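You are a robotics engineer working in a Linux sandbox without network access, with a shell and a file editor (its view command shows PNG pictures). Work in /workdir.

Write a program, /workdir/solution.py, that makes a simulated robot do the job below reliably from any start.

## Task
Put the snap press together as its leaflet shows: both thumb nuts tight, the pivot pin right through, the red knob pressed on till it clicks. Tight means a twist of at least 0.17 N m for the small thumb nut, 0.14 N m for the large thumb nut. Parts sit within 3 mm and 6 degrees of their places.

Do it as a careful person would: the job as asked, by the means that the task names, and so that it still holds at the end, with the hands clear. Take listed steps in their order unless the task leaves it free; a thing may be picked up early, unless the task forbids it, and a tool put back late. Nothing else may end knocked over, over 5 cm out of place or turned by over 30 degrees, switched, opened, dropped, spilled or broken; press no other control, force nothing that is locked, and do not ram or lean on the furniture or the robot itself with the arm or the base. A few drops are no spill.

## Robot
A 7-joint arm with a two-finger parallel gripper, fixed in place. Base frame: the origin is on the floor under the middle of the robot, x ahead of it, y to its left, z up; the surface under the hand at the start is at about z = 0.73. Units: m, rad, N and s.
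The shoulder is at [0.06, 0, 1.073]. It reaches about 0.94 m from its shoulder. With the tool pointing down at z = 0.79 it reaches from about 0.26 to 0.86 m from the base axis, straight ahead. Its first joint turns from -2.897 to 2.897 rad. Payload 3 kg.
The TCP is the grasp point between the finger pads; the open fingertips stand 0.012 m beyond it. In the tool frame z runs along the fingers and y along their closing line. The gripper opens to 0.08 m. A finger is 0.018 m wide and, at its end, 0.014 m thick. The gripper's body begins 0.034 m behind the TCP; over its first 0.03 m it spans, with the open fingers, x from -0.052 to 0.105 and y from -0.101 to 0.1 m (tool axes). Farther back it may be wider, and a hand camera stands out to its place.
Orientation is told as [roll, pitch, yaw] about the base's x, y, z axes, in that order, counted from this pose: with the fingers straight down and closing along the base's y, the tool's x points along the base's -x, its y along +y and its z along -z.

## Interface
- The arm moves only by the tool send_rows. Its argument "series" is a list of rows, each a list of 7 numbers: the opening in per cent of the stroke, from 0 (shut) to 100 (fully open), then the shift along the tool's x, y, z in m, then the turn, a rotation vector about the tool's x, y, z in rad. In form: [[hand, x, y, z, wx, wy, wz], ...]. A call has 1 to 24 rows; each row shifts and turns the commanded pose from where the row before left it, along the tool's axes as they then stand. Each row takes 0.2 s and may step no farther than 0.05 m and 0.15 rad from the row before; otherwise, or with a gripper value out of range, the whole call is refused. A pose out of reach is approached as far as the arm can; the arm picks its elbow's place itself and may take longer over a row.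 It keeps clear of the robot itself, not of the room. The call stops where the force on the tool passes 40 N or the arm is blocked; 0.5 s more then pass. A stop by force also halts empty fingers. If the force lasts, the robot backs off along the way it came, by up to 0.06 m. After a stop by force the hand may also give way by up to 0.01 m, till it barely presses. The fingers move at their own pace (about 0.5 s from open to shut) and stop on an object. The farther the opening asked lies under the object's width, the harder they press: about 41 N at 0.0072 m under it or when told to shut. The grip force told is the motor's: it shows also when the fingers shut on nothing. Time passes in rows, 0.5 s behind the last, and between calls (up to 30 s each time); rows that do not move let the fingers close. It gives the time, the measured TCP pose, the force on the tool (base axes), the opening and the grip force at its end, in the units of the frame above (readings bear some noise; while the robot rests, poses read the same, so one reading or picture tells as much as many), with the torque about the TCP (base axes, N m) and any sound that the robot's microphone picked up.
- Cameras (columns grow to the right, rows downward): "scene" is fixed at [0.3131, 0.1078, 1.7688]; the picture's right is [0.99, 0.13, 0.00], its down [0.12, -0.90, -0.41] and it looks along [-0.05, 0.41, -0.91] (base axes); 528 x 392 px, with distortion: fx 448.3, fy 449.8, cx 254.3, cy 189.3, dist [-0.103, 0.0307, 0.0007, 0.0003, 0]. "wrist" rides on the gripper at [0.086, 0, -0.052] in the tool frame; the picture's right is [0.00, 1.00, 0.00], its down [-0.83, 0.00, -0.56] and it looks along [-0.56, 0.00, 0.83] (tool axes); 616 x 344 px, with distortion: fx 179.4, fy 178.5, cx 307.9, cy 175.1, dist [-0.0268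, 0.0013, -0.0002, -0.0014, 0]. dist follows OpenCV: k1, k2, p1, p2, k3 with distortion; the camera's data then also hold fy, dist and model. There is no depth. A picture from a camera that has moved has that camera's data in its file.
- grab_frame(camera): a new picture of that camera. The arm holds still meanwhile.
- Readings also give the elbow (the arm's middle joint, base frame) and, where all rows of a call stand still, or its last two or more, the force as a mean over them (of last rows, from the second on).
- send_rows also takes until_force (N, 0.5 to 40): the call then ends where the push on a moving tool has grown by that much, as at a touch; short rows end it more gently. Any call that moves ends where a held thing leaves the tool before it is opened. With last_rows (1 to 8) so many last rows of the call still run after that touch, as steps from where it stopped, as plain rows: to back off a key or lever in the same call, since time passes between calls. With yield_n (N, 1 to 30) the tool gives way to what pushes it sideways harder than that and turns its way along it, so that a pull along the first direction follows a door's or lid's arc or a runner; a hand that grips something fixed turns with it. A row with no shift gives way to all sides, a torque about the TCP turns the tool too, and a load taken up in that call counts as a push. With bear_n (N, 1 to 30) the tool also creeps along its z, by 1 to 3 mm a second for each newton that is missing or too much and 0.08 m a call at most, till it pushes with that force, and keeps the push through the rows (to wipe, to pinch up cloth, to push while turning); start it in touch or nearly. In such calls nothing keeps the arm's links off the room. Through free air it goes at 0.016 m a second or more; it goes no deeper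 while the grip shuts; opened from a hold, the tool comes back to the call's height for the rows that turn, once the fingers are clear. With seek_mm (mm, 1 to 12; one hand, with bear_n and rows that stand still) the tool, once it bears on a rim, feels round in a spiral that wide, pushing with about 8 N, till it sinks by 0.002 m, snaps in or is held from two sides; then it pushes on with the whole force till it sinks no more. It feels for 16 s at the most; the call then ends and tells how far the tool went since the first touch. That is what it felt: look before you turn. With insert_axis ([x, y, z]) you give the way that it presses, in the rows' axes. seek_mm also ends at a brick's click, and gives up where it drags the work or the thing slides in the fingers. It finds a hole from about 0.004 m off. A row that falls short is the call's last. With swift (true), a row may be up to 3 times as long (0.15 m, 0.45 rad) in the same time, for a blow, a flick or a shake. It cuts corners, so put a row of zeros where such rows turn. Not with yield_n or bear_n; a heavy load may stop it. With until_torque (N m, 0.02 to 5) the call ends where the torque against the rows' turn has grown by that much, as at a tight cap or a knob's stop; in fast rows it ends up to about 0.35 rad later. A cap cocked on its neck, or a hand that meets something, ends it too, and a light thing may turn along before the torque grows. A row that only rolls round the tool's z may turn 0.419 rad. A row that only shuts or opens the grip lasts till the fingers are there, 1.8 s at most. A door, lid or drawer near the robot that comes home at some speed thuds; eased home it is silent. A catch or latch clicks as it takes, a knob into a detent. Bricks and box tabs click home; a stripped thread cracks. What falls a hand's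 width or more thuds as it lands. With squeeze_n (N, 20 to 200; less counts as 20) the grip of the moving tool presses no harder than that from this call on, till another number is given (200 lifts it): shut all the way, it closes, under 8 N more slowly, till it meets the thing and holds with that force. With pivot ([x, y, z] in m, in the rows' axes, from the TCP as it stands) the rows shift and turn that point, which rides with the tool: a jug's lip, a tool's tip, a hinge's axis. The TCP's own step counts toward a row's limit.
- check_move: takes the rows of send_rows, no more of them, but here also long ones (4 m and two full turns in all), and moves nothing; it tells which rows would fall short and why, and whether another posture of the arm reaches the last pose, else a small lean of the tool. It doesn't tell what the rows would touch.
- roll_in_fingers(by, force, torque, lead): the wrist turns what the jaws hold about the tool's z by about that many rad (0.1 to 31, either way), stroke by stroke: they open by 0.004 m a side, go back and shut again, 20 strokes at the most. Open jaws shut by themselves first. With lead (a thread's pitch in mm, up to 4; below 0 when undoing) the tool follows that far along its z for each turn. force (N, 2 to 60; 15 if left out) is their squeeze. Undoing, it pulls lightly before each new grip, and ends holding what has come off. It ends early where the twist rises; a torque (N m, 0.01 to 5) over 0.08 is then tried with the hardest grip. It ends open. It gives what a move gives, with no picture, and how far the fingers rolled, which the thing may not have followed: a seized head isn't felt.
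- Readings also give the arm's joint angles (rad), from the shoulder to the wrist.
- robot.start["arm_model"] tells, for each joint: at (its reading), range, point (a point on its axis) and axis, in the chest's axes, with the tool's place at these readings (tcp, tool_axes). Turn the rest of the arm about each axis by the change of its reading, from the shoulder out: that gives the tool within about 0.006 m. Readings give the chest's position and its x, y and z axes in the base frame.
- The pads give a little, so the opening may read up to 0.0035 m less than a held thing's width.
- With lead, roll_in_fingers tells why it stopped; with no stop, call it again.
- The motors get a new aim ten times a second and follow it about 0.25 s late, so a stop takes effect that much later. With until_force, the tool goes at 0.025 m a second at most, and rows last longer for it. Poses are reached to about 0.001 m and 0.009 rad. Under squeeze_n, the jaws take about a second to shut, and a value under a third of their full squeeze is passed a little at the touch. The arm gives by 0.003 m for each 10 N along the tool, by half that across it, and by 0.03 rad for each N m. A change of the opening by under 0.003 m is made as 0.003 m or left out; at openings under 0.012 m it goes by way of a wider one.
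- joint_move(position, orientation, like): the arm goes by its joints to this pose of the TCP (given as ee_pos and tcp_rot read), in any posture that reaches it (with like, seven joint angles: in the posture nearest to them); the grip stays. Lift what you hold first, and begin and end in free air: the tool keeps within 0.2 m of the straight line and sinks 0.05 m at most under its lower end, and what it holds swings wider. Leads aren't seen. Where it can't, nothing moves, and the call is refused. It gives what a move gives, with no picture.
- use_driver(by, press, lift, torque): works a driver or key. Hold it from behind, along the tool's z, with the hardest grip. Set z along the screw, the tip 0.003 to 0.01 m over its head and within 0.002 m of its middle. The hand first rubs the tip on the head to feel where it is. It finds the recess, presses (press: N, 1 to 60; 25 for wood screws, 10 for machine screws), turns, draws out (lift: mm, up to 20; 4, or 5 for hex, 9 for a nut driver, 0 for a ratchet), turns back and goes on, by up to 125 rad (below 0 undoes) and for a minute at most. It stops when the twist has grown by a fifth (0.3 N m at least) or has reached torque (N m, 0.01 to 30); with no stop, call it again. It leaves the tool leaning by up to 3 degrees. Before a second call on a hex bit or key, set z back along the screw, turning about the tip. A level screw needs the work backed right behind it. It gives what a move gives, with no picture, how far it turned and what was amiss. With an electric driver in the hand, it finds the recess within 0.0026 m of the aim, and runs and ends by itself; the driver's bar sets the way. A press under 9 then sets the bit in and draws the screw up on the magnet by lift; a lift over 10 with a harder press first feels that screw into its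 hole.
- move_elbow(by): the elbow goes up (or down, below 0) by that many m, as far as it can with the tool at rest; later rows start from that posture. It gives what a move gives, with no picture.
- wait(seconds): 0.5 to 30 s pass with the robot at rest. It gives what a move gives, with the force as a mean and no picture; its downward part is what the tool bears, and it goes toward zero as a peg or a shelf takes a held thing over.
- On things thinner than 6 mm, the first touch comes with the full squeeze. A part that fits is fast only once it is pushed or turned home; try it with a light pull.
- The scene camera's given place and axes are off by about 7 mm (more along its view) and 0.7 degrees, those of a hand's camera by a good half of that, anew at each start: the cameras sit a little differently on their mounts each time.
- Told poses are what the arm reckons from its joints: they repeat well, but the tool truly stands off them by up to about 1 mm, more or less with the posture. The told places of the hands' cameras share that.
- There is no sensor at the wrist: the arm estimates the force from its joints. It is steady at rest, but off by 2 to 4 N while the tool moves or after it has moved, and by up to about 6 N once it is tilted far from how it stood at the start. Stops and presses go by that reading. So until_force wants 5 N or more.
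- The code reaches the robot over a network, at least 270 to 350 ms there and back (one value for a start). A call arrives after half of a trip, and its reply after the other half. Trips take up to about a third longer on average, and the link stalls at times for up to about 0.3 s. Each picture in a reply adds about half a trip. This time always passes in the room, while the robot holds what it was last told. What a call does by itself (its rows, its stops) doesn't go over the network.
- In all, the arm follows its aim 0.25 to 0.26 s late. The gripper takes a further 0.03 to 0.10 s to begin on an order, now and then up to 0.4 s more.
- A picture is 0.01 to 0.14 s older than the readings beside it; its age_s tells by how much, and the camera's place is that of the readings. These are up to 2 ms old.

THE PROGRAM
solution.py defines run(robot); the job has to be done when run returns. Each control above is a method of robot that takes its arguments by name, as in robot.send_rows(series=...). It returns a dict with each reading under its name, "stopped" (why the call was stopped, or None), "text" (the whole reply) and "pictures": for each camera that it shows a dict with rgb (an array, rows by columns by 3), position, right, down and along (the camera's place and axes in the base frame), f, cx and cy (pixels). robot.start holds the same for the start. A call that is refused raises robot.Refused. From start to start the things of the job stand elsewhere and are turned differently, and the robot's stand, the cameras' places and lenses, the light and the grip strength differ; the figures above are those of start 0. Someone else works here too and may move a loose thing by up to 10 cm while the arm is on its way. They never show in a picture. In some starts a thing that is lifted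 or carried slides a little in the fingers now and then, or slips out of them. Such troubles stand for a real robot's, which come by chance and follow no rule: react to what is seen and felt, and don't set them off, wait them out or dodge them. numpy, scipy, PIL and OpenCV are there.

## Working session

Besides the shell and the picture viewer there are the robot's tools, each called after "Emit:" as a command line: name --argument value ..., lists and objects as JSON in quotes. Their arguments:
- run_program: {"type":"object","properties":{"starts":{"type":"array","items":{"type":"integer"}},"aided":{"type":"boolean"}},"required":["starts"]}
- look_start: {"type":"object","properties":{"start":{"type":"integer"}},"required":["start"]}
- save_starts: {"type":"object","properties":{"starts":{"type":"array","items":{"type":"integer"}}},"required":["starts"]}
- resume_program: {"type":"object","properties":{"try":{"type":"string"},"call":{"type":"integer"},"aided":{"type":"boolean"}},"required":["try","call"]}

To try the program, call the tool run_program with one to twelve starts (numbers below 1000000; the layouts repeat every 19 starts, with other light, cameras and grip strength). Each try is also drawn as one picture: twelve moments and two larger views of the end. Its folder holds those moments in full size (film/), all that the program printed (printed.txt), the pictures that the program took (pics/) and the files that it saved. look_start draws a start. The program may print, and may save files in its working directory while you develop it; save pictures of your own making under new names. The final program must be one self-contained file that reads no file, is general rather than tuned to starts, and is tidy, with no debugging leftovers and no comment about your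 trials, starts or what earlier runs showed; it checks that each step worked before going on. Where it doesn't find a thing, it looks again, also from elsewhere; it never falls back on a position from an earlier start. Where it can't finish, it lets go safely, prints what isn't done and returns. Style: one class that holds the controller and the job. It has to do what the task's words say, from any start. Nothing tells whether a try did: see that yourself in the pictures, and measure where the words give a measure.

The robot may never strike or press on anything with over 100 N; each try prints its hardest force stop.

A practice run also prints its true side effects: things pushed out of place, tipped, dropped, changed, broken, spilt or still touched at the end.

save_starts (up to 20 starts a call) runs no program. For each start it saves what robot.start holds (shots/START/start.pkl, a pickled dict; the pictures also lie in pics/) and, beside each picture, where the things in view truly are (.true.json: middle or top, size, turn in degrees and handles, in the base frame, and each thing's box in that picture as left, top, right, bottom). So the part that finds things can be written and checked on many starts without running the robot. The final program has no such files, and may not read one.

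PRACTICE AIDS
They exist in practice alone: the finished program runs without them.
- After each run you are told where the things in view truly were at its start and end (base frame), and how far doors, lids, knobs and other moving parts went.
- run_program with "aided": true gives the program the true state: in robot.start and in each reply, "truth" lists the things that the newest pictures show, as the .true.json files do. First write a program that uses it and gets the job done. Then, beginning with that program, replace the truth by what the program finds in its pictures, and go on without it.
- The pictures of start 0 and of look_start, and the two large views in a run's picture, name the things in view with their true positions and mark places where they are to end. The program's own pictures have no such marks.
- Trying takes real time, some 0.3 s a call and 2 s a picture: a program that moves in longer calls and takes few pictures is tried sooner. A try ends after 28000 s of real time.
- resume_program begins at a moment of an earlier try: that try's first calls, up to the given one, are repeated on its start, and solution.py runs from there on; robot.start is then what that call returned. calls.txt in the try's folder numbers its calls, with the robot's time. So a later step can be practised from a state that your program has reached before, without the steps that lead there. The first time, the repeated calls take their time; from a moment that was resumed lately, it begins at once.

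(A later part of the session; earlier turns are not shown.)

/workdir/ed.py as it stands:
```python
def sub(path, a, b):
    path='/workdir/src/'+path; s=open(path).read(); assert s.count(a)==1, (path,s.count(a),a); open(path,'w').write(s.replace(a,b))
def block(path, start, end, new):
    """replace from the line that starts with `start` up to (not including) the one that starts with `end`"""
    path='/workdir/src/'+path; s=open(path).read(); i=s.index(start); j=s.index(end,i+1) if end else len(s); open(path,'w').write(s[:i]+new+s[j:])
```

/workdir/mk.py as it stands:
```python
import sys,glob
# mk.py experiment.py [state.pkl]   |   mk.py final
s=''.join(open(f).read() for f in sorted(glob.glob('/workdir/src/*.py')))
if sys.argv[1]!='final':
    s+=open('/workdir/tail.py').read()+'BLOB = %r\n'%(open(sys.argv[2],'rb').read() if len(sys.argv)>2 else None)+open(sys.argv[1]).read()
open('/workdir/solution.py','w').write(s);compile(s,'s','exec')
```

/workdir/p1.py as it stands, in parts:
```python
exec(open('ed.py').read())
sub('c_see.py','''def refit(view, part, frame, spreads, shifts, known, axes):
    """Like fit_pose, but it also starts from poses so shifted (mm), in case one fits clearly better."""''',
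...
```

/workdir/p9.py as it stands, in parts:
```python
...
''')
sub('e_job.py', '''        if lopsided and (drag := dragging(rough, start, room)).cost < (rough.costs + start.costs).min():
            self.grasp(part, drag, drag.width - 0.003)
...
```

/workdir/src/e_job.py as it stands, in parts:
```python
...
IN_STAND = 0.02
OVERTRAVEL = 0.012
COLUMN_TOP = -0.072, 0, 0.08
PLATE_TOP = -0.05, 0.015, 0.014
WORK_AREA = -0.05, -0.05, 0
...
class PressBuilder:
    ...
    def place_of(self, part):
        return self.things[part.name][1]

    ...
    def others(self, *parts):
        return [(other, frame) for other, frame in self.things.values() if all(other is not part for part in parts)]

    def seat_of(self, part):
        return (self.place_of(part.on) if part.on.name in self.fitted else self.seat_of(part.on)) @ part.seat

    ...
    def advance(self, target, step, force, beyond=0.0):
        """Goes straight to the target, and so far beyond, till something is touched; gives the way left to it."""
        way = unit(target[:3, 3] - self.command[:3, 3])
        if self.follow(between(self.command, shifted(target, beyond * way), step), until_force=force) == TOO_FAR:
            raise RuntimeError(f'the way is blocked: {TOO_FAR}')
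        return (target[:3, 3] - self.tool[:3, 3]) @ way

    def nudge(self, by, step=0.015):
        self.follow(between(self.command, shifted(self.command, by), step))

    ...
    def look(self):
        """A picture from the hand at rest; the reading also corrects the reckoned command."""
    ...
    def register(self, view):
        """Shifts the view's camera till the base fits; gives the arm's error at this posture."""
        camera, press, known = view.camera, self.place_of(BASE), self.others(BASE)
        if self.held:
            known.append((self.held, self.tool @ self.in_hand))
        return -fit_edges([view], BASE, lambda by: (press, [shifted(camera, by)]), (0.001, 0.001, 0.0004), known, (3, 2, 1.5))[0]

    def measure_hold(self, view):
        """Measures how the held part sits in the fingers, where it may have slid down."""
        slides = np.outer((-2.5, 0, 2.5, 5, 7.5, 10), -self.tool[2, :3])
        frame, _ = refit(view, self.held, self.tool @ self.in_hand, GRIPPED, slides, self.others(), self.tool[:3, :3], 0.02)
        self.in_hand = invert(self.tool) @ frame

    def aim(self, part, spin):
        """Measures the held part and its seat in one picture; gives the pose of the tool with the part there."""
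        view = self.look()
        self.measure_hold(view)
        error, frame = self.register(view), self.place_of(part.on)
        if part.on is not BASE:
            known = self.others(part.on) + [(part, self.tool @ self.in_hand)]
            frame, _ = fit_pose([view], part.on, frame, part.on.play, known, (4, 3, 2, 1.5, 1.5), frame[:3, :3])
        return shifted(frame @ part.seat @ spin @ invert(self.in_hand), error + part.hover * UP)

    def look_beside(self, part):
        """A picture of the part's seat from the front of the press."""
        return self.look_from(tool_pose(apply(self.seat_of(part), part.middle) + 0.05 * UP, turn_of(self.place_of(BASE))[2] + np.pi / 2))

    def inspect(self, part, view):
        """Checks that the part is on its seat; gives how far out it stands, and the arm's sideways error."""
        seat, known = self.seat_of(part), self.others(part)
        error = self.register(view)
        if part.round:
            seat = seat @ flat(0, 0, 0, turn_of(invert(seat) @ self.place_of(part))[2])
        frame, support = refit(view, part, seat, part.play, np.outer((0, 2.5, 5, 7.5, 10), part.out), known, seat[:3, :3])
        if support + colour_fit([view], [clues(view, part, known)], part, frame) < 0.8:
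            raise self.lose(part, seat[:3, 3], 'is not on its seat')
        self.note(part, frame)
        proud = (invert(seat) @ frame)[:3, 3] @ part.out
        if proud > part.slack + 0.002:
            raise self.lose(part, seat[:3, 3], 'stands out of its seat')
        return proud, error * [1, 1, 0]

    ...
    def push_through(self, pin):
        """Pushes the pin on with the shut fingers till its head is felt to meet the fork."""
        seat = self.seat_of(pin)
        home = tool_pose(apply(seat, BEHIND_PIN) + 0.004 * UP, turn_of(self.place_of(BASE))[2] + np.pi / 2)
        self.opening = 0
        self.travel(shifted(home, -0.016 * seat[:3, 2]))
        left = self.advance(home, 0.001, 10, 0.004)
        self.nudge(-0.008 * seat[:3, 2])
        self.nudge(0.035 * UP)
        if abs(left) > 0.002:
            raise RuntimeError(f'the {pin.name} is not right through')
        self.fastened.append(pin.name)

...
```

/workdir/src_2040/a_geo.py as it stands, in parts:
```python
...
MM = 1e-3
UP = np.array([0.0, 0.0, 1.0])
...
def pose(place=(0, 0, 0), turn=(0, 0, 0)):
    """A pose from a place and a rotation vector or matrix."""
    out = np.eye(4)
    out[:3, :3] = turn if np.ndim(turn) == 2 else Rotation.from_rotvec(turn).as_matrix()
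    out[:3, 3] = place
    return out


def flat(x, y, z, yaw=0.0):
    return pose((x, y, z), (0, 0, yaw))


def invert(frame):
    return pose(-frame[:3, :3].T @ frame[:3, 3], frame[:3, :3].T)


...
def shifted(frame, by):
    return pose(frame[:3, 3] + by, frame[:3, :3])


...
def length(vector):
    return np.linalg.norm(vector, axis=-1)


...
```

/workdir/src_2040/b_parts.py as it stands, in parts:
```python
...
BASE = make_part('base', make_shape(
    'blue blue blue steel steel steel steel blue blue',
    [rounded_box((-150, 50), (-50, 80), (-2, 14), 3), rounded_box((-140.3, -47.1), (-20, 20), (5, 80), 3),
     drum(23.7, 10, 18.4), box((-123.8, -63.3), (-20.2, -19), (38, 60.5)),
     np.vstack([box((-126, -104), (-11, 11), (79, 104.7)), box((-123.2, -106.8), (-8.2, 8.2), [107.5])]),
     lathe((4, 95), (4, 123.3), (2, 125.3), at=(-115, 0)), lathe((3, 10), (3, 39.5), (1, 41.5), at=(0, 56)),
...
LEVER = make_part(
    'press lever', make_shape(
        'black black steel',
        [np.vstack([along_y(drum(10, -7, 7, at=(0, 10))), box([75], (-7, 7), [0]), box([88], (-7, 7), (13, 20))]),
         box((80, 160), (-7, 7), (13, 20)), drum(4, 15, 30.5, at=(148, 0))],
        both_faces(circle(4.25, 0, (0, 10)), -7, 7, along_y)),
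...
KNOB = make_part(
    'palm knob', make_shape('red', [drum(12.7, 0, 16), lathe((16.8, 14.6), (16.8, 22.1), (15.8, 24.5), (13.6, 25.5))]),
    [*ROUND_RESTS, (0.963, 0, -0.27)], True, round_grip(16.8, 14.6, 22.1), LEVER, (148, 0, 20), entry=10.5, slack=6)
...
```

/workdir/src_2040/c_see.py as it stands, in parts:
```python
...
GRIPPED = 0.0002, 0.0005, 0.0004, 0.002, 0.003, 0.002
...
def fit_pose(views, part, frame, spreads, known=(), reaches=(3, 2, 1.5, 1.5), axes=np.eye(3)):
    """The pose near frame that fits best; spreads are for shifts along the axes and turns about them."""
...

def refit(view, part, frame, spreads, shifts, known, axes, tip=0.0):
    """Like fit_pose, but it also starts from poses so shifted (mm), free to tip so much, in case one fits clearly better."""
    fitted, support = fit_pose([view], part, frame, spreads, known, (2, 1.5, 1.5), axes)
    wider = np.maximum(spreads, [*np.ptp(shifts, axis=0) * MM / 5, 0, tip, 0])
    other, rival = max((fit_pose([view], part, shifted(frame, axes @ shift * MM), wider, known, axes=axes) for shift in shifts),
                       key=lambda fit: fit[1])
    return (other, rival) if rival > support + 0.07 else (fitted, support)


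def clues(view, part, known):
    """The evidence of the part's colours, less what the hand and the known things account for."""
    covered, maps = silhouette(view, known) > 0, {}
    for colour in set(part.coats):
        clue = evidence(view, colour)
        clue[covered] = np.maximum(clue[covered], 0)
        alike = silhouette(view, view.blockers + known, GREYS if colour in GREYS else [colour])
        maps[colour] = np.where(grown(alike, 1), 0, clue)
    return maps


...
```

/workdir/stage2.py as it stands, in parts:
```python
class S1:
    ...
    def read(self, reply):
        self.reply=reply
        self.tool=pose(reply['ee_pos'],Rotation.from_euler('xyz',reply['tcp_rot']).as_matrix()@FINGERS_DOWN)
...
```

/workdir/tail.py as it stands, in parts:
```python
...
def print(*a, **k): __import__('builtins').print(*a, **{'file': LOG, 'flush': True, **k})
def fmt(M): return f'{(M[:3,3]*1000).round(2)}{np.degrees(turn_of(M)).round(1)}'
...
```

View /workdir/v.png

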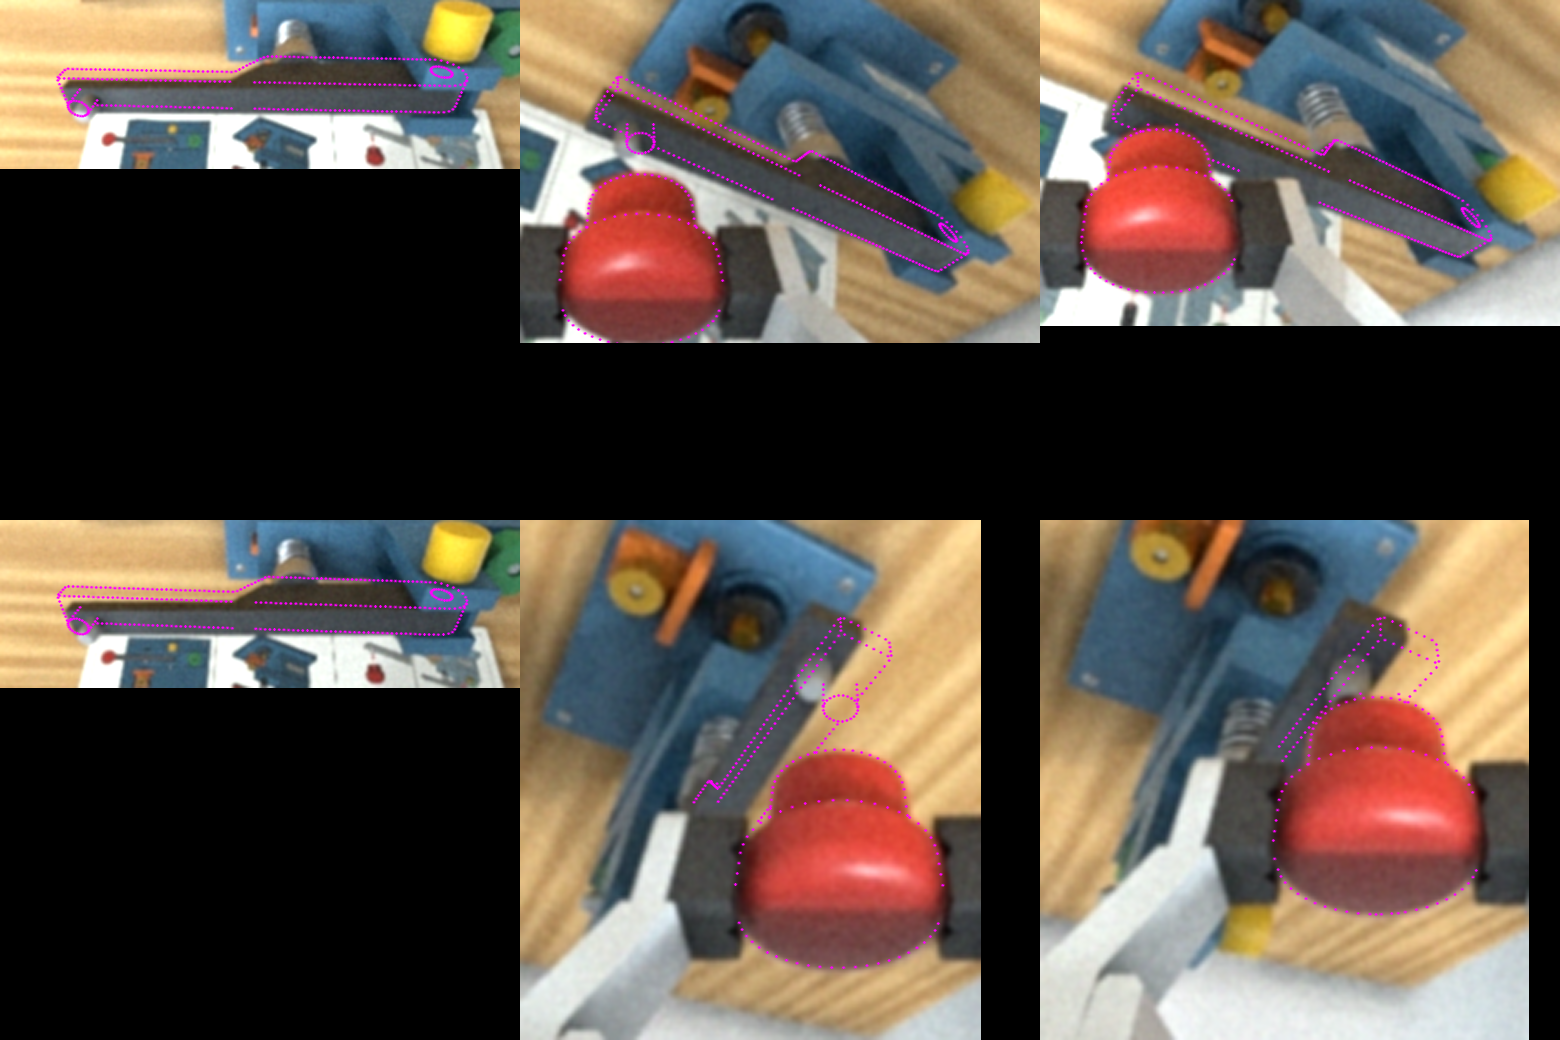

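```bash
cd /workdir && cat > e1.py <<'E'
exec(open('ed.py').read())
block('c_see.py','def refit(','def clues(','''def refit(view, part, frame, spreads, starts, known, axes, tip=0.0):
    """Like fit_pose, but it also starts from other poses, free to tip so much, in case one fits clearly better."""
    fitted, support = fit_pose([view], part, frame, spreads, known, (2, 1.5, 1.5), axes)
    wider = np.maximum(spreads, [*np.ptp([start[:3, 3] @ axes for start in starts], axis=0) / 5, 0, tip, 0])
    other, rival = max((fit_pose([view], part, start, wider, known, axes=axes) for start in starts), key=itemgetter(1))
    return (other, rival) if rival > support + 0.07 else (fitted, support)


''')
block('e_job.py','    def measure_hold(','    def look_beside(','''    def measure_hold(self, view):
        """Measures how the held part sits in the fingers; a slide down counts only if it is clearly seen."""
        before = self.tool @ self.in_hand
        slid = [shifted(before, -by * MM * UP) for by in (-2.5, *SLIDES)]
        frame, support = refit(view, self.held, before, GRIPPED, slid, self.others(), self.tool[:3, :3], 0.02)
        if support > 0.55 or length((frame - before)[:3, 3]) < 0.0025:
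            self.in_hand = invert(self.tool) @ frame

    def aim(self, part, spin):
        """Measures the held part and its seat in one picture; gives the pose of the tool with the part there."""
        view = self.look()
        self.measure_hold(view)
        error, frame = self.register(view), self.place_of(part.on)
        known = self.others(part.on) + [(part, self.tool @ self.in_hand)]
        if part.on is not BASE:
            frame, _ = fit_pose([view], part.on, frame, part.on.play, known, (4, 3, 2, 1.5, 1.5), frame[:3, :3])
        if part.on is LEVER:
            frame, _ = refit(view, LEVER, frame, LEVER.play, self.swung_lever(), known, frame[:3, :3])
        return shifted(frame @ part.seat @ spin @ invert(self.in_hand), error + part.hover * UP)

    def swung_lever(self):
        return [self.seat_of(LEVER) @ flat(0, 0, 0, swing) for swing in (-0.045, -0.025, 0.025, 0.045)]

''')
sub('e_job.py',"""        frame, support = refit(view, part, seat, part.play, np.outer((0, 2.5, 5, 7.5, 10), part.out), known, seat[:3, :3])
""","""        starts = [seat @ pose(by * MM * part.out) for by in SLIDES] + (self.swung_lever() if part is LEVER else [])
        frame, support = refit(view, part, seat, part.play, starts, known, seat[:3, :3])
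""")
sub('e_job.py',"OVERTRAVEL = 0.012\n","OVERTRAVEL = 0.012\nSLIDES = 0, 2.5, 5, 7.5, 10\n")
sub('e_job.py',"left = self.advance(home, 0.001, 10, 0.004)","left = self.advance(home, 0.001, 10, 0.008)")
sub('e_job.py',"        self.nudge(-0.008 * seat[:3, 2])","        self.nudge(-0.01 * seat[:3, 2])")
sub('e_job.py',"if abs(left) > 0.002:","if not -0.004 < left < 0.002:")
E
python3 e1.py; grep -n "refit" tail.py | head; cat > t56.py <<'E'
exec(open('dev.py').read())
for n in (519,522,526,530,555,577,580,584,609,630,633,637,641):
    me,v=look('037_start109',n);me.look=lambda:v;P=invert(me.place_of(BASE));t=time.time()
    if me.held:
        home=me.aim(KNOB,np.eye(4));print(n,'aim',fmt(P@home@me.in_hand),round(time.time()-t,1))
    else: print(n,me.inspect(LEVER,v),fmt(P@me.place_of(LEVER)))
E
python3 t56.py; awk '/== fit die holder/{f=1} /== find die holder/{exit} f' runs/037_start104/log.txt | sed -E 's/ +/ /g' | cut -c1-130 | sed -n 12,75p
```

```text
35:_refit = refit
36:def refit(view, part, frame, spreads, shifts, known, axes, tip=0.0):
39:    F, s = _refit(view, part, frame, spreads, shifts, known, axes, tip); QUIET[0] -= 1
41:    log(f'    refit {part.name} s={s:.2f}' + (f' MOVED from {s0:.2f}' if s != s0 else '') + f' d={d} r={r.round(1)} -> {inp(F)} {time.process_time()-t:.1f}s')
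519 aim [ 89.66  -0.02 160.81][-0.1  2.5 -0.2] 0.7
522 aim [ 89.6    0.21 161.21][-0.1  2.2 -0.2] 0.7
526 aim [ 90.11   0.19 159.28][ 0.1  3.5 -0.1] 0.7
530 aim [ 90.95   3.32 157.98][-0.3  4.   1.4] 0.7
555 (np.float64(0.0014469545088198407), array([ 0.,  0., -0.])) [-58.38  -0.24 147.25][-0.2  1.9  1.9]
577 aim [ 89.57   6.44 159.95][0.4 2.7 2.4] 0.8
580 aim [ 88.67   7.88 159.01][0.4 3.8 3.4] 0.7
584 aim [ 87.83   2.67 162.22][0.1 2.1 1. ] 0.7
609 (np.float64(0.0011007549715630477), array([ 0.,  0., -0.])) [-58.74   1.15 146.71][-0.1  1.9  2.2]
630 aim [ 86.97   7.29 162.22][-0.1  1.5  2.8] 0.7
633 aim [ 87.58   6.8  161.28][0.6 2.  2.6] 0.6
637 aim [ 87.04   7.75 161.3 ][-0.1  2.1  2.9] 0.6
641 aim [ 87.89   0.45 162.36][-1.   1.4 -0.8] 0.7
 track die holder
 #40 t121 3 p=[-139.03 -89.43 19.93] F=[0.4 0.1 0.5] Tz=-0.16 w=35.1/37 
 #41 t122 3 p=[-138.86 -89.83 49.93] F=[ 0.8 -0.9 -1.7] Tz=-0.22 w=35.1/37 
 #42 t127 18 p=[-0.58 -0.72 64.37] F=[ 0.3 -0.3 -1.1] Tz=-0.14 w=35.1/37 
 refit die holder s=0.70 MOVED from 0.58 d=[-0.29 0.16 -0.31] r=[-0. -1.1 -0. ] -> [-0.1 -0.98 44.75][ 2. -0. 179.4] 0.2s
 register 0.74 [-0.4 -0.5 -0.2]
 #45 t130 2 p=[-0.66 -0.52 45.07] F=[-1.4 -1.2 -0.1] Tz=-0.09 w=35.1/38 
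 refit die holder s=0.66 d=[-0.02 0.01 0.08] r=[-0. 0. -0.] -> [ 0.17 -0.93 24.78][ -0.1 0.2 180. ] 0.3s
 register 0.68 [-0.6 -0.4 -0.4]
 #48 t134 1 p=[-1.76 -0.42 42.56] F=[-1.4 0. -1.7] Tz=-0.11 w=35.1/37 
 #49 t135 10 {'until_force': 8} p=[-1.26 -0.42 40.26] F=[-1. -0.6 -1.1] Tz=-0.11 w=35.1/37 stopped in row 5: TOUCH 
 advance -> 6.5
 refit die holder s=0.70 d=[-0.01 0.04 -0.01] r=[-0. 0. -0.] -> [-0.65 -0.62 20.49][ -0.4 0.4 -179.7] 0.3s
 register 0.77 [-0.5 -0.5 0. ]
 #52 t139 10 {'until_force': 10} p=[-2.06 -0.52 40.06] F=[-0.7 -0.1 0.5] Tz=-0.17 w=35.1/37 stopped in row 4: TOUCH 
 advance -> 0.6
 #53 t157 3 {'bear_n': 12, 'seek_mm': 3, 'insert_axis': [-0.09381889955264848, 0.0029972753089545306, 0.9955847680772603]} p=[ 0.6
 refit die holder s=0.69 d=[0.02 0.05 0.07] r=[-0. -0. -0.] -> [ 1.43 1.77 20.33][ -0.2 -0.1 -175.9] 0.3s
 register 0.74 [-0.5 -0.3 -0.2]
 #56 t161 10 {'until_force': 10} p=[ 0.94 0.97 39.87] F=[-4.3 0.1 4.3] Tz=-0.37 w=35.1/37 stopped in row 4: TOUCH 
 advance -> 0.3
 #57 t163 4 p=[ 1.83 0.57 58.97] F=[-1.7 -1.4 -2.8] Tz=-0.40 w=35.1/37 
 refit die holder s=0.75 d=[-0.08 -0.11 -0.01] r=[-0. -0. -0.] -> [ 2.79 0.66 38.43][ 0. 0.4 -177. ] 0.3s
 register 0.71 [-0.4 -0.3 -0.1]
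 #60 t166 1 p=[-0.36 0.18 45.57] F=[ 0. -0.4 -3. ] Tz=-0.22 w=35.1/37 
 refit die holder s=0.68 d=[-0.01 0. 0.09] r=[-0. 0. -0.] -> [ 0.71 -0.42 25.05][ -1. 0.7 179.8] 0.2s
 register 0.71 [-0.4 -0.5 0. ]
 #63 t169 1 p=[-0.86 -1.32 42.46] F=[-0.4 0.3 -2.2] Tz=-0.26 w=35.1/37 
 #64 t171 10 {'until_force': 8} p=[-1.36 -0.62 40.86] F=[ 0.3 -0.1 -0.8] Tz=-0.21 w=35.1/37 stopped in row 4: TOUCH 
 advance -> 6.5
 refit die holder s=0.76 d=[-0.02 -0.03 -0.01] r=[ 0. -0. 0.] -> [-0.36 -0.88 20.44][ -0.1 0.2 -179.9] 0.1s
 register 0.75 [-0.6 -0.5 -0.2]
 #67 t175 10 {'until_force': 10} p=[-1.66 -0.42 40.56] F=[-0.6 0.2 0.9] Tz=-0.18 w=35.1/37 stopped in row 4: TOUCH 
 advance -> 0.7
 #68 t192 3 {'bear_n': 12, 'seek_mm': 3, 'insert_axis': [-0.1017804301080453, 0.003996428043339216, 0.9947988603782756]} p=[-3.56 
 refit die holder s=0.72 d=[-0.05 0.06 -0.08] r=[-0. 0.1 -0. ] -> [-3.16 -0.53 19.9 ][ -1.1 0.5 -175.9] 0.1s
 register 0.74 [-0.6 -0.4 -0.2]
 #71 t196 10 {'until_force': 10} p=[-3.06 -0.42 39.96] F=[-1.2 0.2 2. ] Tz=-0.04 w=35.0/37 stopped in row 4: TOUCH 
 advance -> 0.8
 #72 t197 4 p=[-2.18 -0.52 58.46] F=[-1.1 -1.5 -2.4] Tz=-0.10 w=35.0/38 
 refit die holder s=0.70 d=[-0.09 0.05 0.04] r=[-0. 0. -0.] -> [-1.59 -0.51 37.97][ 0.5 0.4 -176.6] 0.3s
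 register 0.75 [-0.7 -0.5 -0.3]
 #75 t201 1 p=[-0.06 -0.33 44.47] F=[-0.3 0.2 -1.6] Tz=-0.12 w=35.0/37 
 refit die holder s=0.63 d=[-0.01 -0.06 0.07] r=[-0. 0.1 -0. ] -> [ 0.59 -0.47 24.29][ -0.5 -0.1 179.7] 0.3s
 register 0.73 [-0.6 -0.4 -0.2]
 #78 t204 1 p=[-1.16 -0.02 42.06] F=[-0.8 -0.1 -0.4] Tz=-0.09 w=35.0/38 
 #79 t206 10 {'until_force': 8} p=[-0.86 0.28 40.46] F=[-0.1 1.2 0.5] Tz=-0.15 w=35.0/37 stopped in row 4: TOUCH 
 advance -> 6.3
 refit die holder s=0.64 d=[-0.04 0.06 0.01] r=[-0. 0. -0.] -> [-0.28 0.03 20.27][ -0.3 0.1 179.9] 0.3s
 register 0.73 [-0.5 -0.5 -0.1]
 #82 t210 10 {'until_force': 10} p=[-1.86 0.58 40.46] F=[-2. 0.5 0.1] Tz=-0.26 w=35.0/37 stopped in row 4: TOUCH 
 advance -> 0.9
 #83 t227 3 {'bear_n': 12, 'seek_mm': 3, 'insert_axis': [-0.09879564153843713, 1.1469071244475251e-05, 0.9951077434536774]} p=[ 1.
 refit die holder s=0.71 d=[-0.02 0.02 0.22] r=[ 0. -0.1 0. ] -> [ 1.97 -0.27 19.56][ -0.5 -0.1 -176.7] 0.3s
 register 0.73 [-0.5 -0.5 -0.3]
 #86 t231 10 {'until_force': 10} p=[ 1.84 0.07 40.07] F=[-2.1 0.7 4.3] Tz=-0.17 w=34.8/38 stopped in row 4: TOUCH 
 advance -> 0.9
 #87 t233 4 p=[ 3.12 -0.63 58.97] F=[-0.3 -0.4 -3.1] Tz=-0.19 w=34.8/37 
 !! fit die holder the die holder does not go home
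 !! work the die holder does not go home
Setback: the die holder does not go home
== recover state 87
 #88 t237 17 p=[-137.96 -90.43 53.33] F=[-0.8 2. -0.3] Tz=-0.40 w=0.0/27 stopped in row 16: the held thing left the tool; the comm
 !! recover the die holder slipped out of the fingers
```

```bash
cd /workdir && python3 mk.py final && wc solution.py && cp -r src src_2250 && sed -n 1,420p solution.py
```

```text
 1640 10782 87674 solution.py
"""Puts the snap press together as its leaflet shows.

Lengths are in m, except in the drawings of the parts, which are in mm. A pose is a 4 x 4 matrix.
The press frame has its origin on the bench under the ring seat, x along the lever, y toward the
hem guide and z up.
"""
from collections import Counter
from contextlib import suppress
from itertools import islice, product
from operator import itemgetter
from types import SimpleNamespace

import cv2
import numpy as np
from scipy.ndimage import gaussian_filter, map_coordinates, maximum_filter
from scipy.spatial import ConvexHull, cKDTree
from scipy.spatial.transform import Rotation

MM = 1e-3
UP = np.array([0.0, 0.0, 1.0])
FINGERS_DOWN = np.diag([-1.0, 1.0, -1.0])
SHOULDER = np.array([0.06, 0.0, 1.073])


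# ---------------------------------------------------------------- poses

def pose(place=(0, 0, 0), turn=(0, 0, 0)):
    """A pose from a place and a rotation vector or matrix."""
    out = np.eye(4)
    out[:3, :3] = turn if np.ndim(turn) == 2 else Rotation.from_rotvec(turn).as_matrix()
    out[:3, 3] = place
    return out


def flat(x, y, z, yaw=0.0):
    return pose((x, y, z), (0, 0, yaw))


def invert(frame):
    return pose(-frame[:3, :3].T @ frame[:3, 3], frame[:3, :3].T)


def apply(frame, points):
    return np.asarray(points) @ frame[:3, :3].T + frame[:3, 3]


def shifted(frame, by):
    return pose(frame[:3, 3] + by, frame[:3, :3])


def turn_of(frame):
    return Rotation.from_matrix(frame[:3, :3]).as_rotvec()


def length(vector):
    return np.linalg.norm(vector, axis=-1)


def dot(a, b):
    return (a * b).sum(-1)


def unit(vector):
    return vector / (length(vector)[..., None] + 1e-12)


def wrapped(angle):
    return (angle + np.pi) % (2 * np.pi) - np.pi


def tool_pose(place, heading, lean=(0, 0, 0)):
    return pose(place, lean) @ flat(0, 0, 0, heading) @ pose(turn=FINGERS_DOWN)


# ---------------------------------------------------------------- shapes, drawn in mm

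def box(xs, ys, zs):
    return np.array([(x, y, z) for x in xs for y in ys for z in zs], float)


def rounded_box(xs, ys, zs, radius):
    corners = box(xs, ys, zs)
    outward = np.sign(corners - corners.mean(0))
    bulges = unit(box((0, 1), (0, 1), (0, 1))[1:])
    return np.vstack([corners + outward * radius * (bulge - 1) for bulge in bulges])


def circle(radius, z, at=(0, 0), corners=24):
    angles = np.arange(corners) * 2 * np.pi / corners
    return np.c_[at[0] + radius * np.cos(angles), at[1] + radius * np.sin(angles), np.full(corners, z)]


def lathe(*profile, at=(0, 0)):
    """A round solid from (radius, z) pairs."""
    return np.vstack([circle(radius, z, at) for radius, z in profile])


def rectangle(xs, ys, z):
    return box(xs, ys, [z])[[0, 1, 3, 2]]


def along_y(points):
    return points[:, [0, 2, 1]]


def thinned(points, cell):
    return points[np.unique((points / cell).round() @ [1, 1e4, 1e8], return_index=True)[1]]


def make_shape(coats, solids, rims=(), grain=2.0):
    """Convex solids with their colours, and the rims (loop, normal) of holes and marks on their faces.

    The shape holds the solids' planes and corners, a skin of points, and samples of all edges:
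    point, tangent, the normals of the two faces, whether it is sharp, its solid and its length.
    """
    planes, corners, edges, skin = [], [], [], []
    for owner, points in enumerate(solids):
        hull = ConvexHull(points)
        normals = hull.equations[:, :3]
        planes.append(np.unique(hull.equations.round(5), axis=0) * [1, 1, 1, MM])
        corners.append(points[hull.vertices] * MM)
        for i, triangle in enumerate(hull.simplices):
            a, b, c = points[triangle]
            steps = 1 + int(length(points[triangle] - [b, c, a]).max() / grain)
            u, v = np.array(np.tril_indices(steps + 1))[..., None] / steps
            skin.append(a + u * (b - a) + v * (c - b))
            for opposite, j in enumerate(hull.neighbors[i]):
                bend = normals[i] @ normals[j]
                if j > i and bend < 0.99999:
                    edges.append((*points[np.delete(triangle, opposite)], normals[i], normals[j], bend < 0.6, owner))
    for loop, normal in rims:
        edges += [(a, b, normal, normal, True, -1) for a, b in zip(loop, np.roll(loop, 1, 0))]
    samples = []
    for a, b, left, right, sharp, owner in edges:
        count = max(1, round(length(b - a) / 2))
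        samples += [[*(a + share * (b - a)) * MM, *unit(b - a), *left, *right, sharp, owner, length(b - a) * MM / count]
                    for share in (np.arange(count) + 0.5) / count]
    samples = np.array(samples)
    for owner, faces in enumerate(planes):
        outside = (samples[:, :3] @ faces[:, :3].T + faces[:, 3]).max(1) > 1e-4
        samples = samples[outside | np.isin(samples[:, 13], (owner, -1))]
    every = np.vstack(corners)
    return SimpleNamespace(
        coats=np.resize(coats.split(), len(solids)), planes=planes, corners=corners, edges=samples,
        skin=thinned(np.vstack(skin), grain) * MM, middle=(every.min(0) + every.max(0)) / 2,
        radius=length(np.ptp(every, axis=0)) / 2)


def outside_by(shape, points):
    """For each solid of the shape, about how far the points (shape's frame) lie outside it."""
    return np.array([(points @ faces[:, :3].T + faces[:, 3]).max(-1) for faces in shape.planes])


def hidden(shape, frame, eye, points):
    """Which of the points the shape hides from the eye."""
    eye, points = apply(invert(frame), eye), apply(invert(frame), points)
    out = np.zeros(len(points), bool)
    for faces, corners in zip(shape.planes, shape.corners):
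        middle = corners.mean(0)
        near = length(np.cross(unit(points - eye), middle - eye)) < length(corners - middle).max()
        start = faces[:, :3] @ eye + faces[:, 3] + 1e-4
        end = points[near] @ faces[:, :3].T + faces[:, 3] + 1e-4
        cut = start / np.where(start == end, 1e-12, start - end)
        enters, leaves = np.where(start > end, cut, 0).max(1), np.where(start < end, cut, 1).min(1)
        out[near] |= np.maximum(enters, 0) < np.minimum(leaves, 1)
    return out


def drum(radius, low, high, bevel=0.0, at=(0, 0)):
    return lathe((radius - bevel, low), (radius, low + bevel), (radius, high - bevel), (radius - bevel, high), at=at)


def both_faces(loop, low, high, turn=lambda points: points):
    """The rims of a hole that goes through from one height to another."""
    return [(turn(loop + [0, 0, z]), turn(UP[None] * side)[0]) for z, side in ((low, -1), (high, 1))]


# ---------------------------------------------------------------- the hand, the press and its parts

def grip(xs, ys, zs, axis=1, cost=0.0):
    """The holds on a block that the pads close on along an axis: (tool's pose, width, cost) each."""
    block, holds = box(xs, ys, zs) * MM, []
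    middle = block.mean(0)
    for side, pitch in product((1, -1), np.radians(np.arange(0, 360, 5))):
        closing = side * np.eye(3)[axis]
        fingers = Rotation.from_rotvec(closing * pitch).apply(np.eye(3)[axis - 1])
        front = ((block - middle) @ fingers).min()
        holds += [(pose(middle + fingers * (front + depth * MM - FINGERTIP), np.c_[np.cross(closing, fingers), closing, fingers]),
                   np.ptp(block[:, axis]), cost + shallow)
                  for depth, shallow in GRIP_DEPTHS if depth < 9.5 - front / MM]
    return holds


def round_grip(radius, low, high, cost=0.0):
    holds = grip((0, 0), (-radius, radius), (low, high), 1, cost)
    return holds[:len(holds) // 2]


def with_holds(part, holds):
    """The part with these holds; "tipped" lists for each of the TIPS the holds that are pitched by that much more."""
    tools, widths, costs = map(np.array, zip(*holds))
    keys = [((tools @ pose(turn=(0, tip, 0)))[:, :3] * [1, 1, 1, 20]).reshape(len(tools), -1) for tip in TIPS]
    tipped = cKDTree(keys[0]).query(keys)[1]
    return SimpleNamespace(**{**vars(part), 'holds': tools, 'widths': widths, 'costs': costs, 'tipped': tipped})


def make_part(name, shape, downs=((0, 0, -1),), round=False, holds=(), on=None, seat=(0, 0, 0), turn=(0, 0, 0),
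              entry=0, out=(0, 0, 1), slack=2, hover=0, pitch=0, play=(0.0007, 0.0007, 0.0003, 0.002, 0.002, 0.008), mark=None):
    """A shape with the directions, in its own frame, on which it can rest; a round one is so about z.

    It belongs at the seat in the frame of the part that it goes on. It may first touch at the entry,
    so far out along its own direction "out", and a light push brings it within the slack of its seat,
    while it hovers so much over that. A nut has a pitch. The play tells how it may shift and turn there.
    Ends that look alike differ by a mark: the radii between which one has a step, its contrast, and whether that is the top.
    """
    rests = [pose(turn=Rotation.align_vectors([-UP], [down])[0].as_matrix()) for down in downs]
    part = SimpleNamespace(
        name=name, rests=rests, round=round, on=on, seat=pose(np.array(seat) * MM, turn), play=play, out=np.array(out), mark=mark,
        entry=entry * MM, slack=slack * MM, hover=hover * MM, pitch=pitch * MM, **vars(shape))
    return with_holds(part, holds) if holds else part


FINGERTIP = 0.012
TIPS = np.radians([0, 5, -5, 10, -10, 15, -15])
GRIP_DEPTHS = (4, 1.6), (6, 0.7), (9, 0.25), (12, 0.05), (15, 0.0)
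FINGER = make_shape('any', [box((-9, 9), (0, 15), (-6, 12)),
                            np.vstack([box((-9, 9), (7, 15), [-5]), box((-11, 11), (10, 27), (-25, -40))])])
PALM = make_shape('any', [np.vstack([box((-24, 24), (-102, 102), [-33]), box((-34, 34), (-102, 102), (-46, -104))])], grain=4)
WRIST = make_shape('any', [np.vstack([lathe((12, -30), (23, -45), (23, -75), at=(86, 0)), box([30], (-22, 22), (-60, -104))]),
                           lathe((45, -54), (54, -56), (54, -104), (48, -170)), drum(68, -290, -165)], grain=6)

ROUND_RESTS = (0, 0, -1), (1, 0, 0), (0, 0, 1)
THREADED = 0.0002, 0.0002, 0.003, 0.002, 0.002, 0.002
FLAT_RESTS = (0, 0, -1), (0, 1, 0), (0, -1, 0)
BASE = make_part('base', make_shape(
    'blue blue blue steel steel steel steel blue blue',
    [rounded_box((-150, 50), (-50, 80), (-2, 14), 3), rounded_box((-140.3, -47.1), (-20, 20), (5, 80), 3),
     drum(23.7, 10, 18.4), box((-123.8, -63.3), (-20.2, -19), (38, 60.5)),
     np.vstack([box((-126, -104), (-11, 11), (79, 104.7)), box((-123.2, -106.8), (-8.2, 8.2), [107.5])]),
     lathe((4, 95), (4, 123.3), (2, 125.3), at=(-115, 0)), lathe((3, 10), (3, 39.5), (1, 41.5), at=(0, 56)),
     box((-19.8, -16), (38, 75), (10, 17)), box((16, 19.8), (38, 75), (10, 17))],
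    [(circle(19.1, 18.4), UP)], grain=2.5))
LEAFLET = make_part('leaflet', make_shape(
    'any', [np.vstack([box((-280, 147), (148, 341), [0]), box((-280, 147), [294], [262])])], grain=4))
STAND = make_part('pin stand', make_shape(
    'any', [box((-73, 19), (-17, 43), (0, 10)), drum(13.5, 0, 46, at=(-50, 13)), box((-14, 14), (-17, 0), (0, 19)),
            box((-12, 12), (7, 12), (0, 32)), box((-12, 12), (28, 34), (0, 32))]))

HOLDER = make_part(
    'die holder', make_shape('black', [drum(18, 0, 18)], [(circle(7.4, 18), UP)]),
    ROUND_RESTS, True, round_grip(18, 0, 18), BASE, (0, 0, 14), entry=5, mark=(3, 12, 0.35, True))
DIE = make_part(
    'lower die', make_shape('brass', [drum(7, 0, 22, 1)]),
    ROUND_RESTS, True, round_grip(7, 8, 21) + round_grip(7, 1, 14, 0.5), HOLDER, (0, 0, 8.4), entry=10, slack=3,
    mark=(1, 5.5, 0.115, True))
GUIDE = make_part(
    'hem guide', make_shape('orange', [box((-26, 26), (-25.7, -18.3), (0, 25.7)), box((-15, 15), (-20, 16), (0, 12))],
                            both_faces(circle(3.5, 0), 0, 12)),
    [(0, 0, -1), (0, -1, 0), (0, 0.371, 0.929), (0.952, 0.305, 0), (-0.952, 0.305, 0)], False,
    grip((-15, 15), (-6, 10), (0, 12), 0) + grip((-26, 26), (-25.7, -18.3), (8, 25.7), 0, 0.9)
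    + grip((-8, 8), (-25.7, -18.3), (12, 25.7), 1, 0.7) + grip((-15, 15), (0, 16), (0, 12), 2), BASE, (0, 56, 14), entry=28)
SMALL_NUT = make_part(
    'small thumb nut', make_shape('brass', [drum(12.4, 4, 18), drum(7, 0, 5)], both_faces(circle(3.2, 0), 0, 18)),
    ROUND_RESTS, True, round_grip(12.4, 4, 18), BASE, (0, 56, 26), entry=16, slack=9.5, pitch=1.0,
    play=THREADED, mark=(5, 10, 0.14, False))
HEAD = make_part(
    'press head', make_shape(
        'blue', [box((-140, 18.5), (-18, 18), (0, 28)), box((-76, -47), (-18, -7.6), (20, 88)),
                 box((-76, -47), (7.6, 18), (20, 88)), box((-76, -70.5), (-18, 18), (20, 82)),
                 box((-76, -55.7), (-18, 18), (20, 66))],
        both_faces(circle(6.25, 0), 0, 28) + both_faces(rectangle((-126.2, -103.8), (-11.2, 11.2), 0), 0, 28)
        + both_faces(circle(4.3, 0, (-60, 77)), -18, 18, along_y)),
    FLAT_RESTS, False, grip((-70, -52), (-18, 18), (70, 88)) + grip((-76, -47), (-9, 9), (70, 88), 0, 0.6)
    + grip((-76, -47), (-18, 18), (40, 42), 0, 1.0),
    BASE, (0, 0, 80), entry=46, slack=4, play=(0.0002, 0.0005, 0.0001, 0.001, 0.001, 0.008))
LARGE_NUT = make_part(
    'large thumb nut', make_shape('green', [drum(16.8, 4, 18), drum(10, 0, 5)], both_faces(circle(4, 0), 0, 18)),
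    ROUND_RESTS, True, round_grip(16.8, 4, 18), HEAD, (-115, 0, 28), entry=18, slack=10.5, pitch=1.5,
    play=THREADED, mark=(6, 13, 0.13, False))
SPRING = make_part(
    'return spring', make_shape('steel', [drum(9.3, 0, 25.8, 0.6)], both_faces(circle(7.4, 0), 0, 25.8)),
    ROUND_RESTS[:2], True, round_grip(9.3, 6, 25.8), HEAD, (0, 0, 28), entry=4, slack=12)
RAM = make_part(
    'press ram', make_shape('steel mirror', [drum(11, 72, 84), lathe((5, 0), (6, 1), (6, 74))]),
    [(0, 0, -1), (0.9975, 0, -0.07), (0, 0, 1)], True,
    round_grip(11, 72, 84) + round_grip(6, 44, 60, 0.5) + round_grip(6, 26, 42, 1.0), HEAD, (0, 0, -18), entry=72, slack=4)
LEVER = make_part(
    'press lever', make_shape(
        'black black steel',
        [np.vstack([along_y(drum(10, -7, 7, at=(0, 10))), box([75], (-7, 7), [0]), box([88], (-7, 7), (13, 20))]),
         box((80, 160), (-7, 7), (13, 20)), drum(4, 15, 30.5, at=(148, 0))],
        both_faces(circle(4.25, 0, (0, 10)), -7, 7, along_y)),
    FLAT_RESTS, False, grip((50, 66), (-7, 7), (0, 20)) + grip((28, 44), (-7, 7), (0, 20), 1, 0.6)
    + grip((82, 98), (-7, 7), (13, 20), 1, 0.8) + grip((50, 66), (-7, 7), (0, 20), 2), HEAD, (-60, 0, 67), (0, 0.03, 0),
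    entry=23, out=(1, 0, 0), hover=4, play=(0.0007, 0.0015, 0.0015, 0.02, 0.02, 0.015))
PIN = make_part(
    'pivot pin', make_shape('brass steel', [drum(10, -17.5, 0, 1), lathe((3.7, -1), (3.7, 41), (1.5, 44))]),
    [(1, 0, 0), (0, 0, -1)], True, round_grip(10, -17.5, -7.5) + round_grip(3.7, 6, 20, 1.0), HEAD, (-60, -18, 77), (-np.pi / 2, 0, 0),
    entry=44, out=(0, 0, -1), slack=5)
KNOB = make_part(
    'palm knob', make_shape('red', [drum(12.7, 0, 16), lathe((16.8, 14.6), (16.8, 22.1), (15.8, 24.5), (13.6, 25.5))]),
    [*ROUND_RESTS, (0.963, 0, -0.27)], True, round_grip(16.8, 14.6, 22.1), LEVER, (148, 0, 20), entry=10.5, slack=6)

ROLLED = {HEAD.name: with_holds(HEAD, grip((-76, -47), (-9, 9), (70, 88), 0)),
          LEVER.name: with_holds(LEVER, grip((144, 152), (-1.5, 1.5), (31.5, 32.5), 0, -0.9))}
LEAFLET_ORDER = HOLDER, DIE, GUIDE, SMALL_NUT, HEAD, LARGE_NUT, SPRING, RAM, LEVER, PIN, KNOB
SEARCH_ORDER = HEAD, GUIDE, LARGE_NUT, KNOB, LEVER, HOLDER, PIN, SMALL_NUT, DIE, RAM, SPRING

# ---------------------------------------------------------------- pictures

first = itemgetter(0)
GREYS = 'black', 'steel', 'mirror'
LIKELY, PROBABLE, SURE = 1.55, 1.9, 2.1
STANDING = 0.005, 0.005, 0.0002, 0.001, 0.001, 0.1
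LYING = 0.005, 0.005, 0.002, 0.05, 0.05, 0.1
ASKEW = 0.004, 0.004, 0.004, 0.3, 0.3, 0.3
STILL = 0.005, 0.005, 0.0002, 0.01, 0.01, 0.1
UNSURE = 0.02, 0.02, 1e-5, 1e-5, 1e-5, 0.05
CELL = 0.003
GRIPPED = 0.0002, 0.0005, 0.0004, 0.002, 0.003, 0.002


def make_view(picture):
    """A picture with its camera; blockers lists the (part, pose) pairs that hide things in it."""
    axes = Rotation.from_matrix(np.array([picture['right'], picture['down'], picture['along']]).T)
    image = cv2.GaussianBlur(picture['rgb'].astype(np.float32), (0, 0), 0.6)
    logs = np.log(image + 6)
    tints = np.dstack([logs[..., 0] - logs[..., 1], logs[..., 1] - logs[..., 2], logs[..., 1]])
    wood = (abs(tints[..., 0] - 0.35) < 0.2) & (abs(tints[..., 1] - 0.52) < 0.27)
    return SimpleNamespace(
        image=image, tints=tints - np.median(tints[wood if wood.any() else ~wood], 0), blockers=[],
        camera=pose(picture['position'], axes.as_matrix()), distortion=np.array(picture['dist'], float),
        focal=np.array([picture['f'], picture['fy']]), centre=np.array([picture['cx'], picture['cy']]))


def evidence(view, colour):
    """For each pixel, from -1 to 1, how well it shows the colour; tints count from the bench's wood."""
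    red, yellow, light = view.tints.transpose(2, 0, 1)
    plain = np.minimum(0.22 - abs(red + 0.1), 0.25 - yellow) / 0.05
    grey = (-0.17 - yellow) / 0.08
    tests = {
        'blue': lambda: [(-0.33 - red) / 0.08, (-0.33 - yellow) / 0.1],
        'green': lambda: [(-0.3 - red) / 0.1, (yellow + 0.3) / 0.08],
        'red': lambda: [(red - 0.6 * yellow - 0.42) / 0.1, (red - 0.12) / 0.08],
        'orange': lambda: [(red - 0.28 * yellow - 0.12) / 0.05, (0.45 - red + 0.6 * yellow) / 0.1],
        'brass': lambda: [(yellow - 0.22) / 0.1, (0.1 - red + 0.28 * yellow) / 0.05],
        'black': lambda: [plain, np.maximum((-0.75 - light) / 0.2, np.minimum(grey, 0.2 - light))],
        'steel': lambda: [plain, np.maximum(grey, np.minimum((-0.3 - light) / 0.2, 0))],
        'mirror': lambda: [plain, (light + 1.2) / 0.2, np.maximum(grey, np.minimum((-0.2 - light) / 0.2, 0.3))],
        'wood': lambda: [(0.13 - abs(red)) / 0.04, (0.22 - abs(yellow)) / 0.06, (light + 1.1) / 0.2]}
    return np.clip(np.minimum.reduce(tests[colour]()), -1, 1)


def project(view, points, camera=None):
    local = apply(invert(view.camera if camera is None else camera), points)
    depth = np.maximum(local[..., 2], 1e-3)
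    x, y = np.clip(local[..., 0] / depth, -4, 4), np.clip(local[..., 1] / depth, -4, 4)
    k1, k2, p1, p2, k3 = view.distortion
    r2 = np.minimum(x * x + y * y, 6)
    gain = 1 + r2 * (k1 + r2 * (k2 + r2 * k3))
    return np.stack([x * gain + 2 * p1 * x * y + p2 * (r2 + 2 * x * x),
                     y * gain + 2 * p2 * x * y + p1 * (r2 + 2 * y * y)], -1) * view.focal + view.centre


def back_project(view, pixels, height):
    """Where the rays of these pixels reach the height."""
    pixels = np.asarray(pixels, float)
    plain = cv2.undistortPoints(((pixels - view.centre) / view.focal).reshape(-1, 1, 2), np.eye(3), view.distortion)
    rays = np.c_[plain[:, 0], np.ones(len(plain))] @ view.camera[:3, :3].T
    points = view.camera[:3, 3] + rays * (height - view.camera[2, 3]) / np.minimum(rays[:, 2:], -1e-3)
    return points.reshape(*pixels.shape[:-1], 3)


def in_picture(view, pixels, margin=3):
    return ((pixels > margin) & (pixels < np.array(view.image.shape[1::-1]) - 1 - margin)).all(-1)


def in_sight(view, points, blockers=()):
    seen = in_picture(view, project(view, points))
    for part, frame in [*view.blockers, *blockers]:
        seen[seen] = ~hidden(part, frame, view.camera[:3, 3], points[seen])
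    return seen


def silhouette(view, things, colours=None):
    """A mask of the (part, pose) pairs, or of their solids with one of these colours."""
    mask = np.zeros(view.image.shape[:2], np.uint8)
    for part, frame in things:
        for corners, coat in zip(part.corners, part.coats):
            if colours is None or coat in ('any', *colours):
                pixels = project(view, apply(frame, corners))
                cv2.fillConvexPoly(mask, cv2.convexHull((pixels * 8).astype(np.int32)), 1, cv2.LINE_8, 3)
    return mask


def grown(mask, by):
    return cv2.dilate(mask, np.ones((2 * by + 1, 2 * by + 1)))


def level_grid(centre, half, step):
    offsets = np.arange(-half, half + 1) * step
    return centre + np.dstack([*np.meshgrid(offsets, offsets), np.zeros((len(offsets),) * 2)])


def from_above(views, maps, centre, half, step):
    """What each view's map shows at the points of a level grid."""
    coarse = level_grid(centre, half // 6 + 1, 6 * step)
    zoom = np.c_[np.eye(2) * 6, np.full(2, half - 6 * (half // 6 + 1))]
    return np.array([cv2.remap(image, cv2.warpAffine(project(view, coarse).astype(np.float32), zoom, (2 * half + 1,) * 2),
                               None, cv2.INTER_LINEAR) for view, image in zip(views, maps)])


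def outline(view, part, frame, blockers=()):
    """Samples of the edges in sight: their points (part's frame), pixels, normals and weights."""
    edges = part.edges
    toward = apply(invert(frame), view.camera[:3, 3]) - edges[:, :3]
    left, right = dot(toward, edges[:, 6:9]) > 0, dot(toward, edges[:, 9:12]) > 0
    edges = edges[(left != right) | (left & (edges[:, 12] > 0))]
    edges = edges[in_sight(view, apply(frame, edges[:, :3]), [(part, frame), *blockers])]
    points = edges[:, :3]
```

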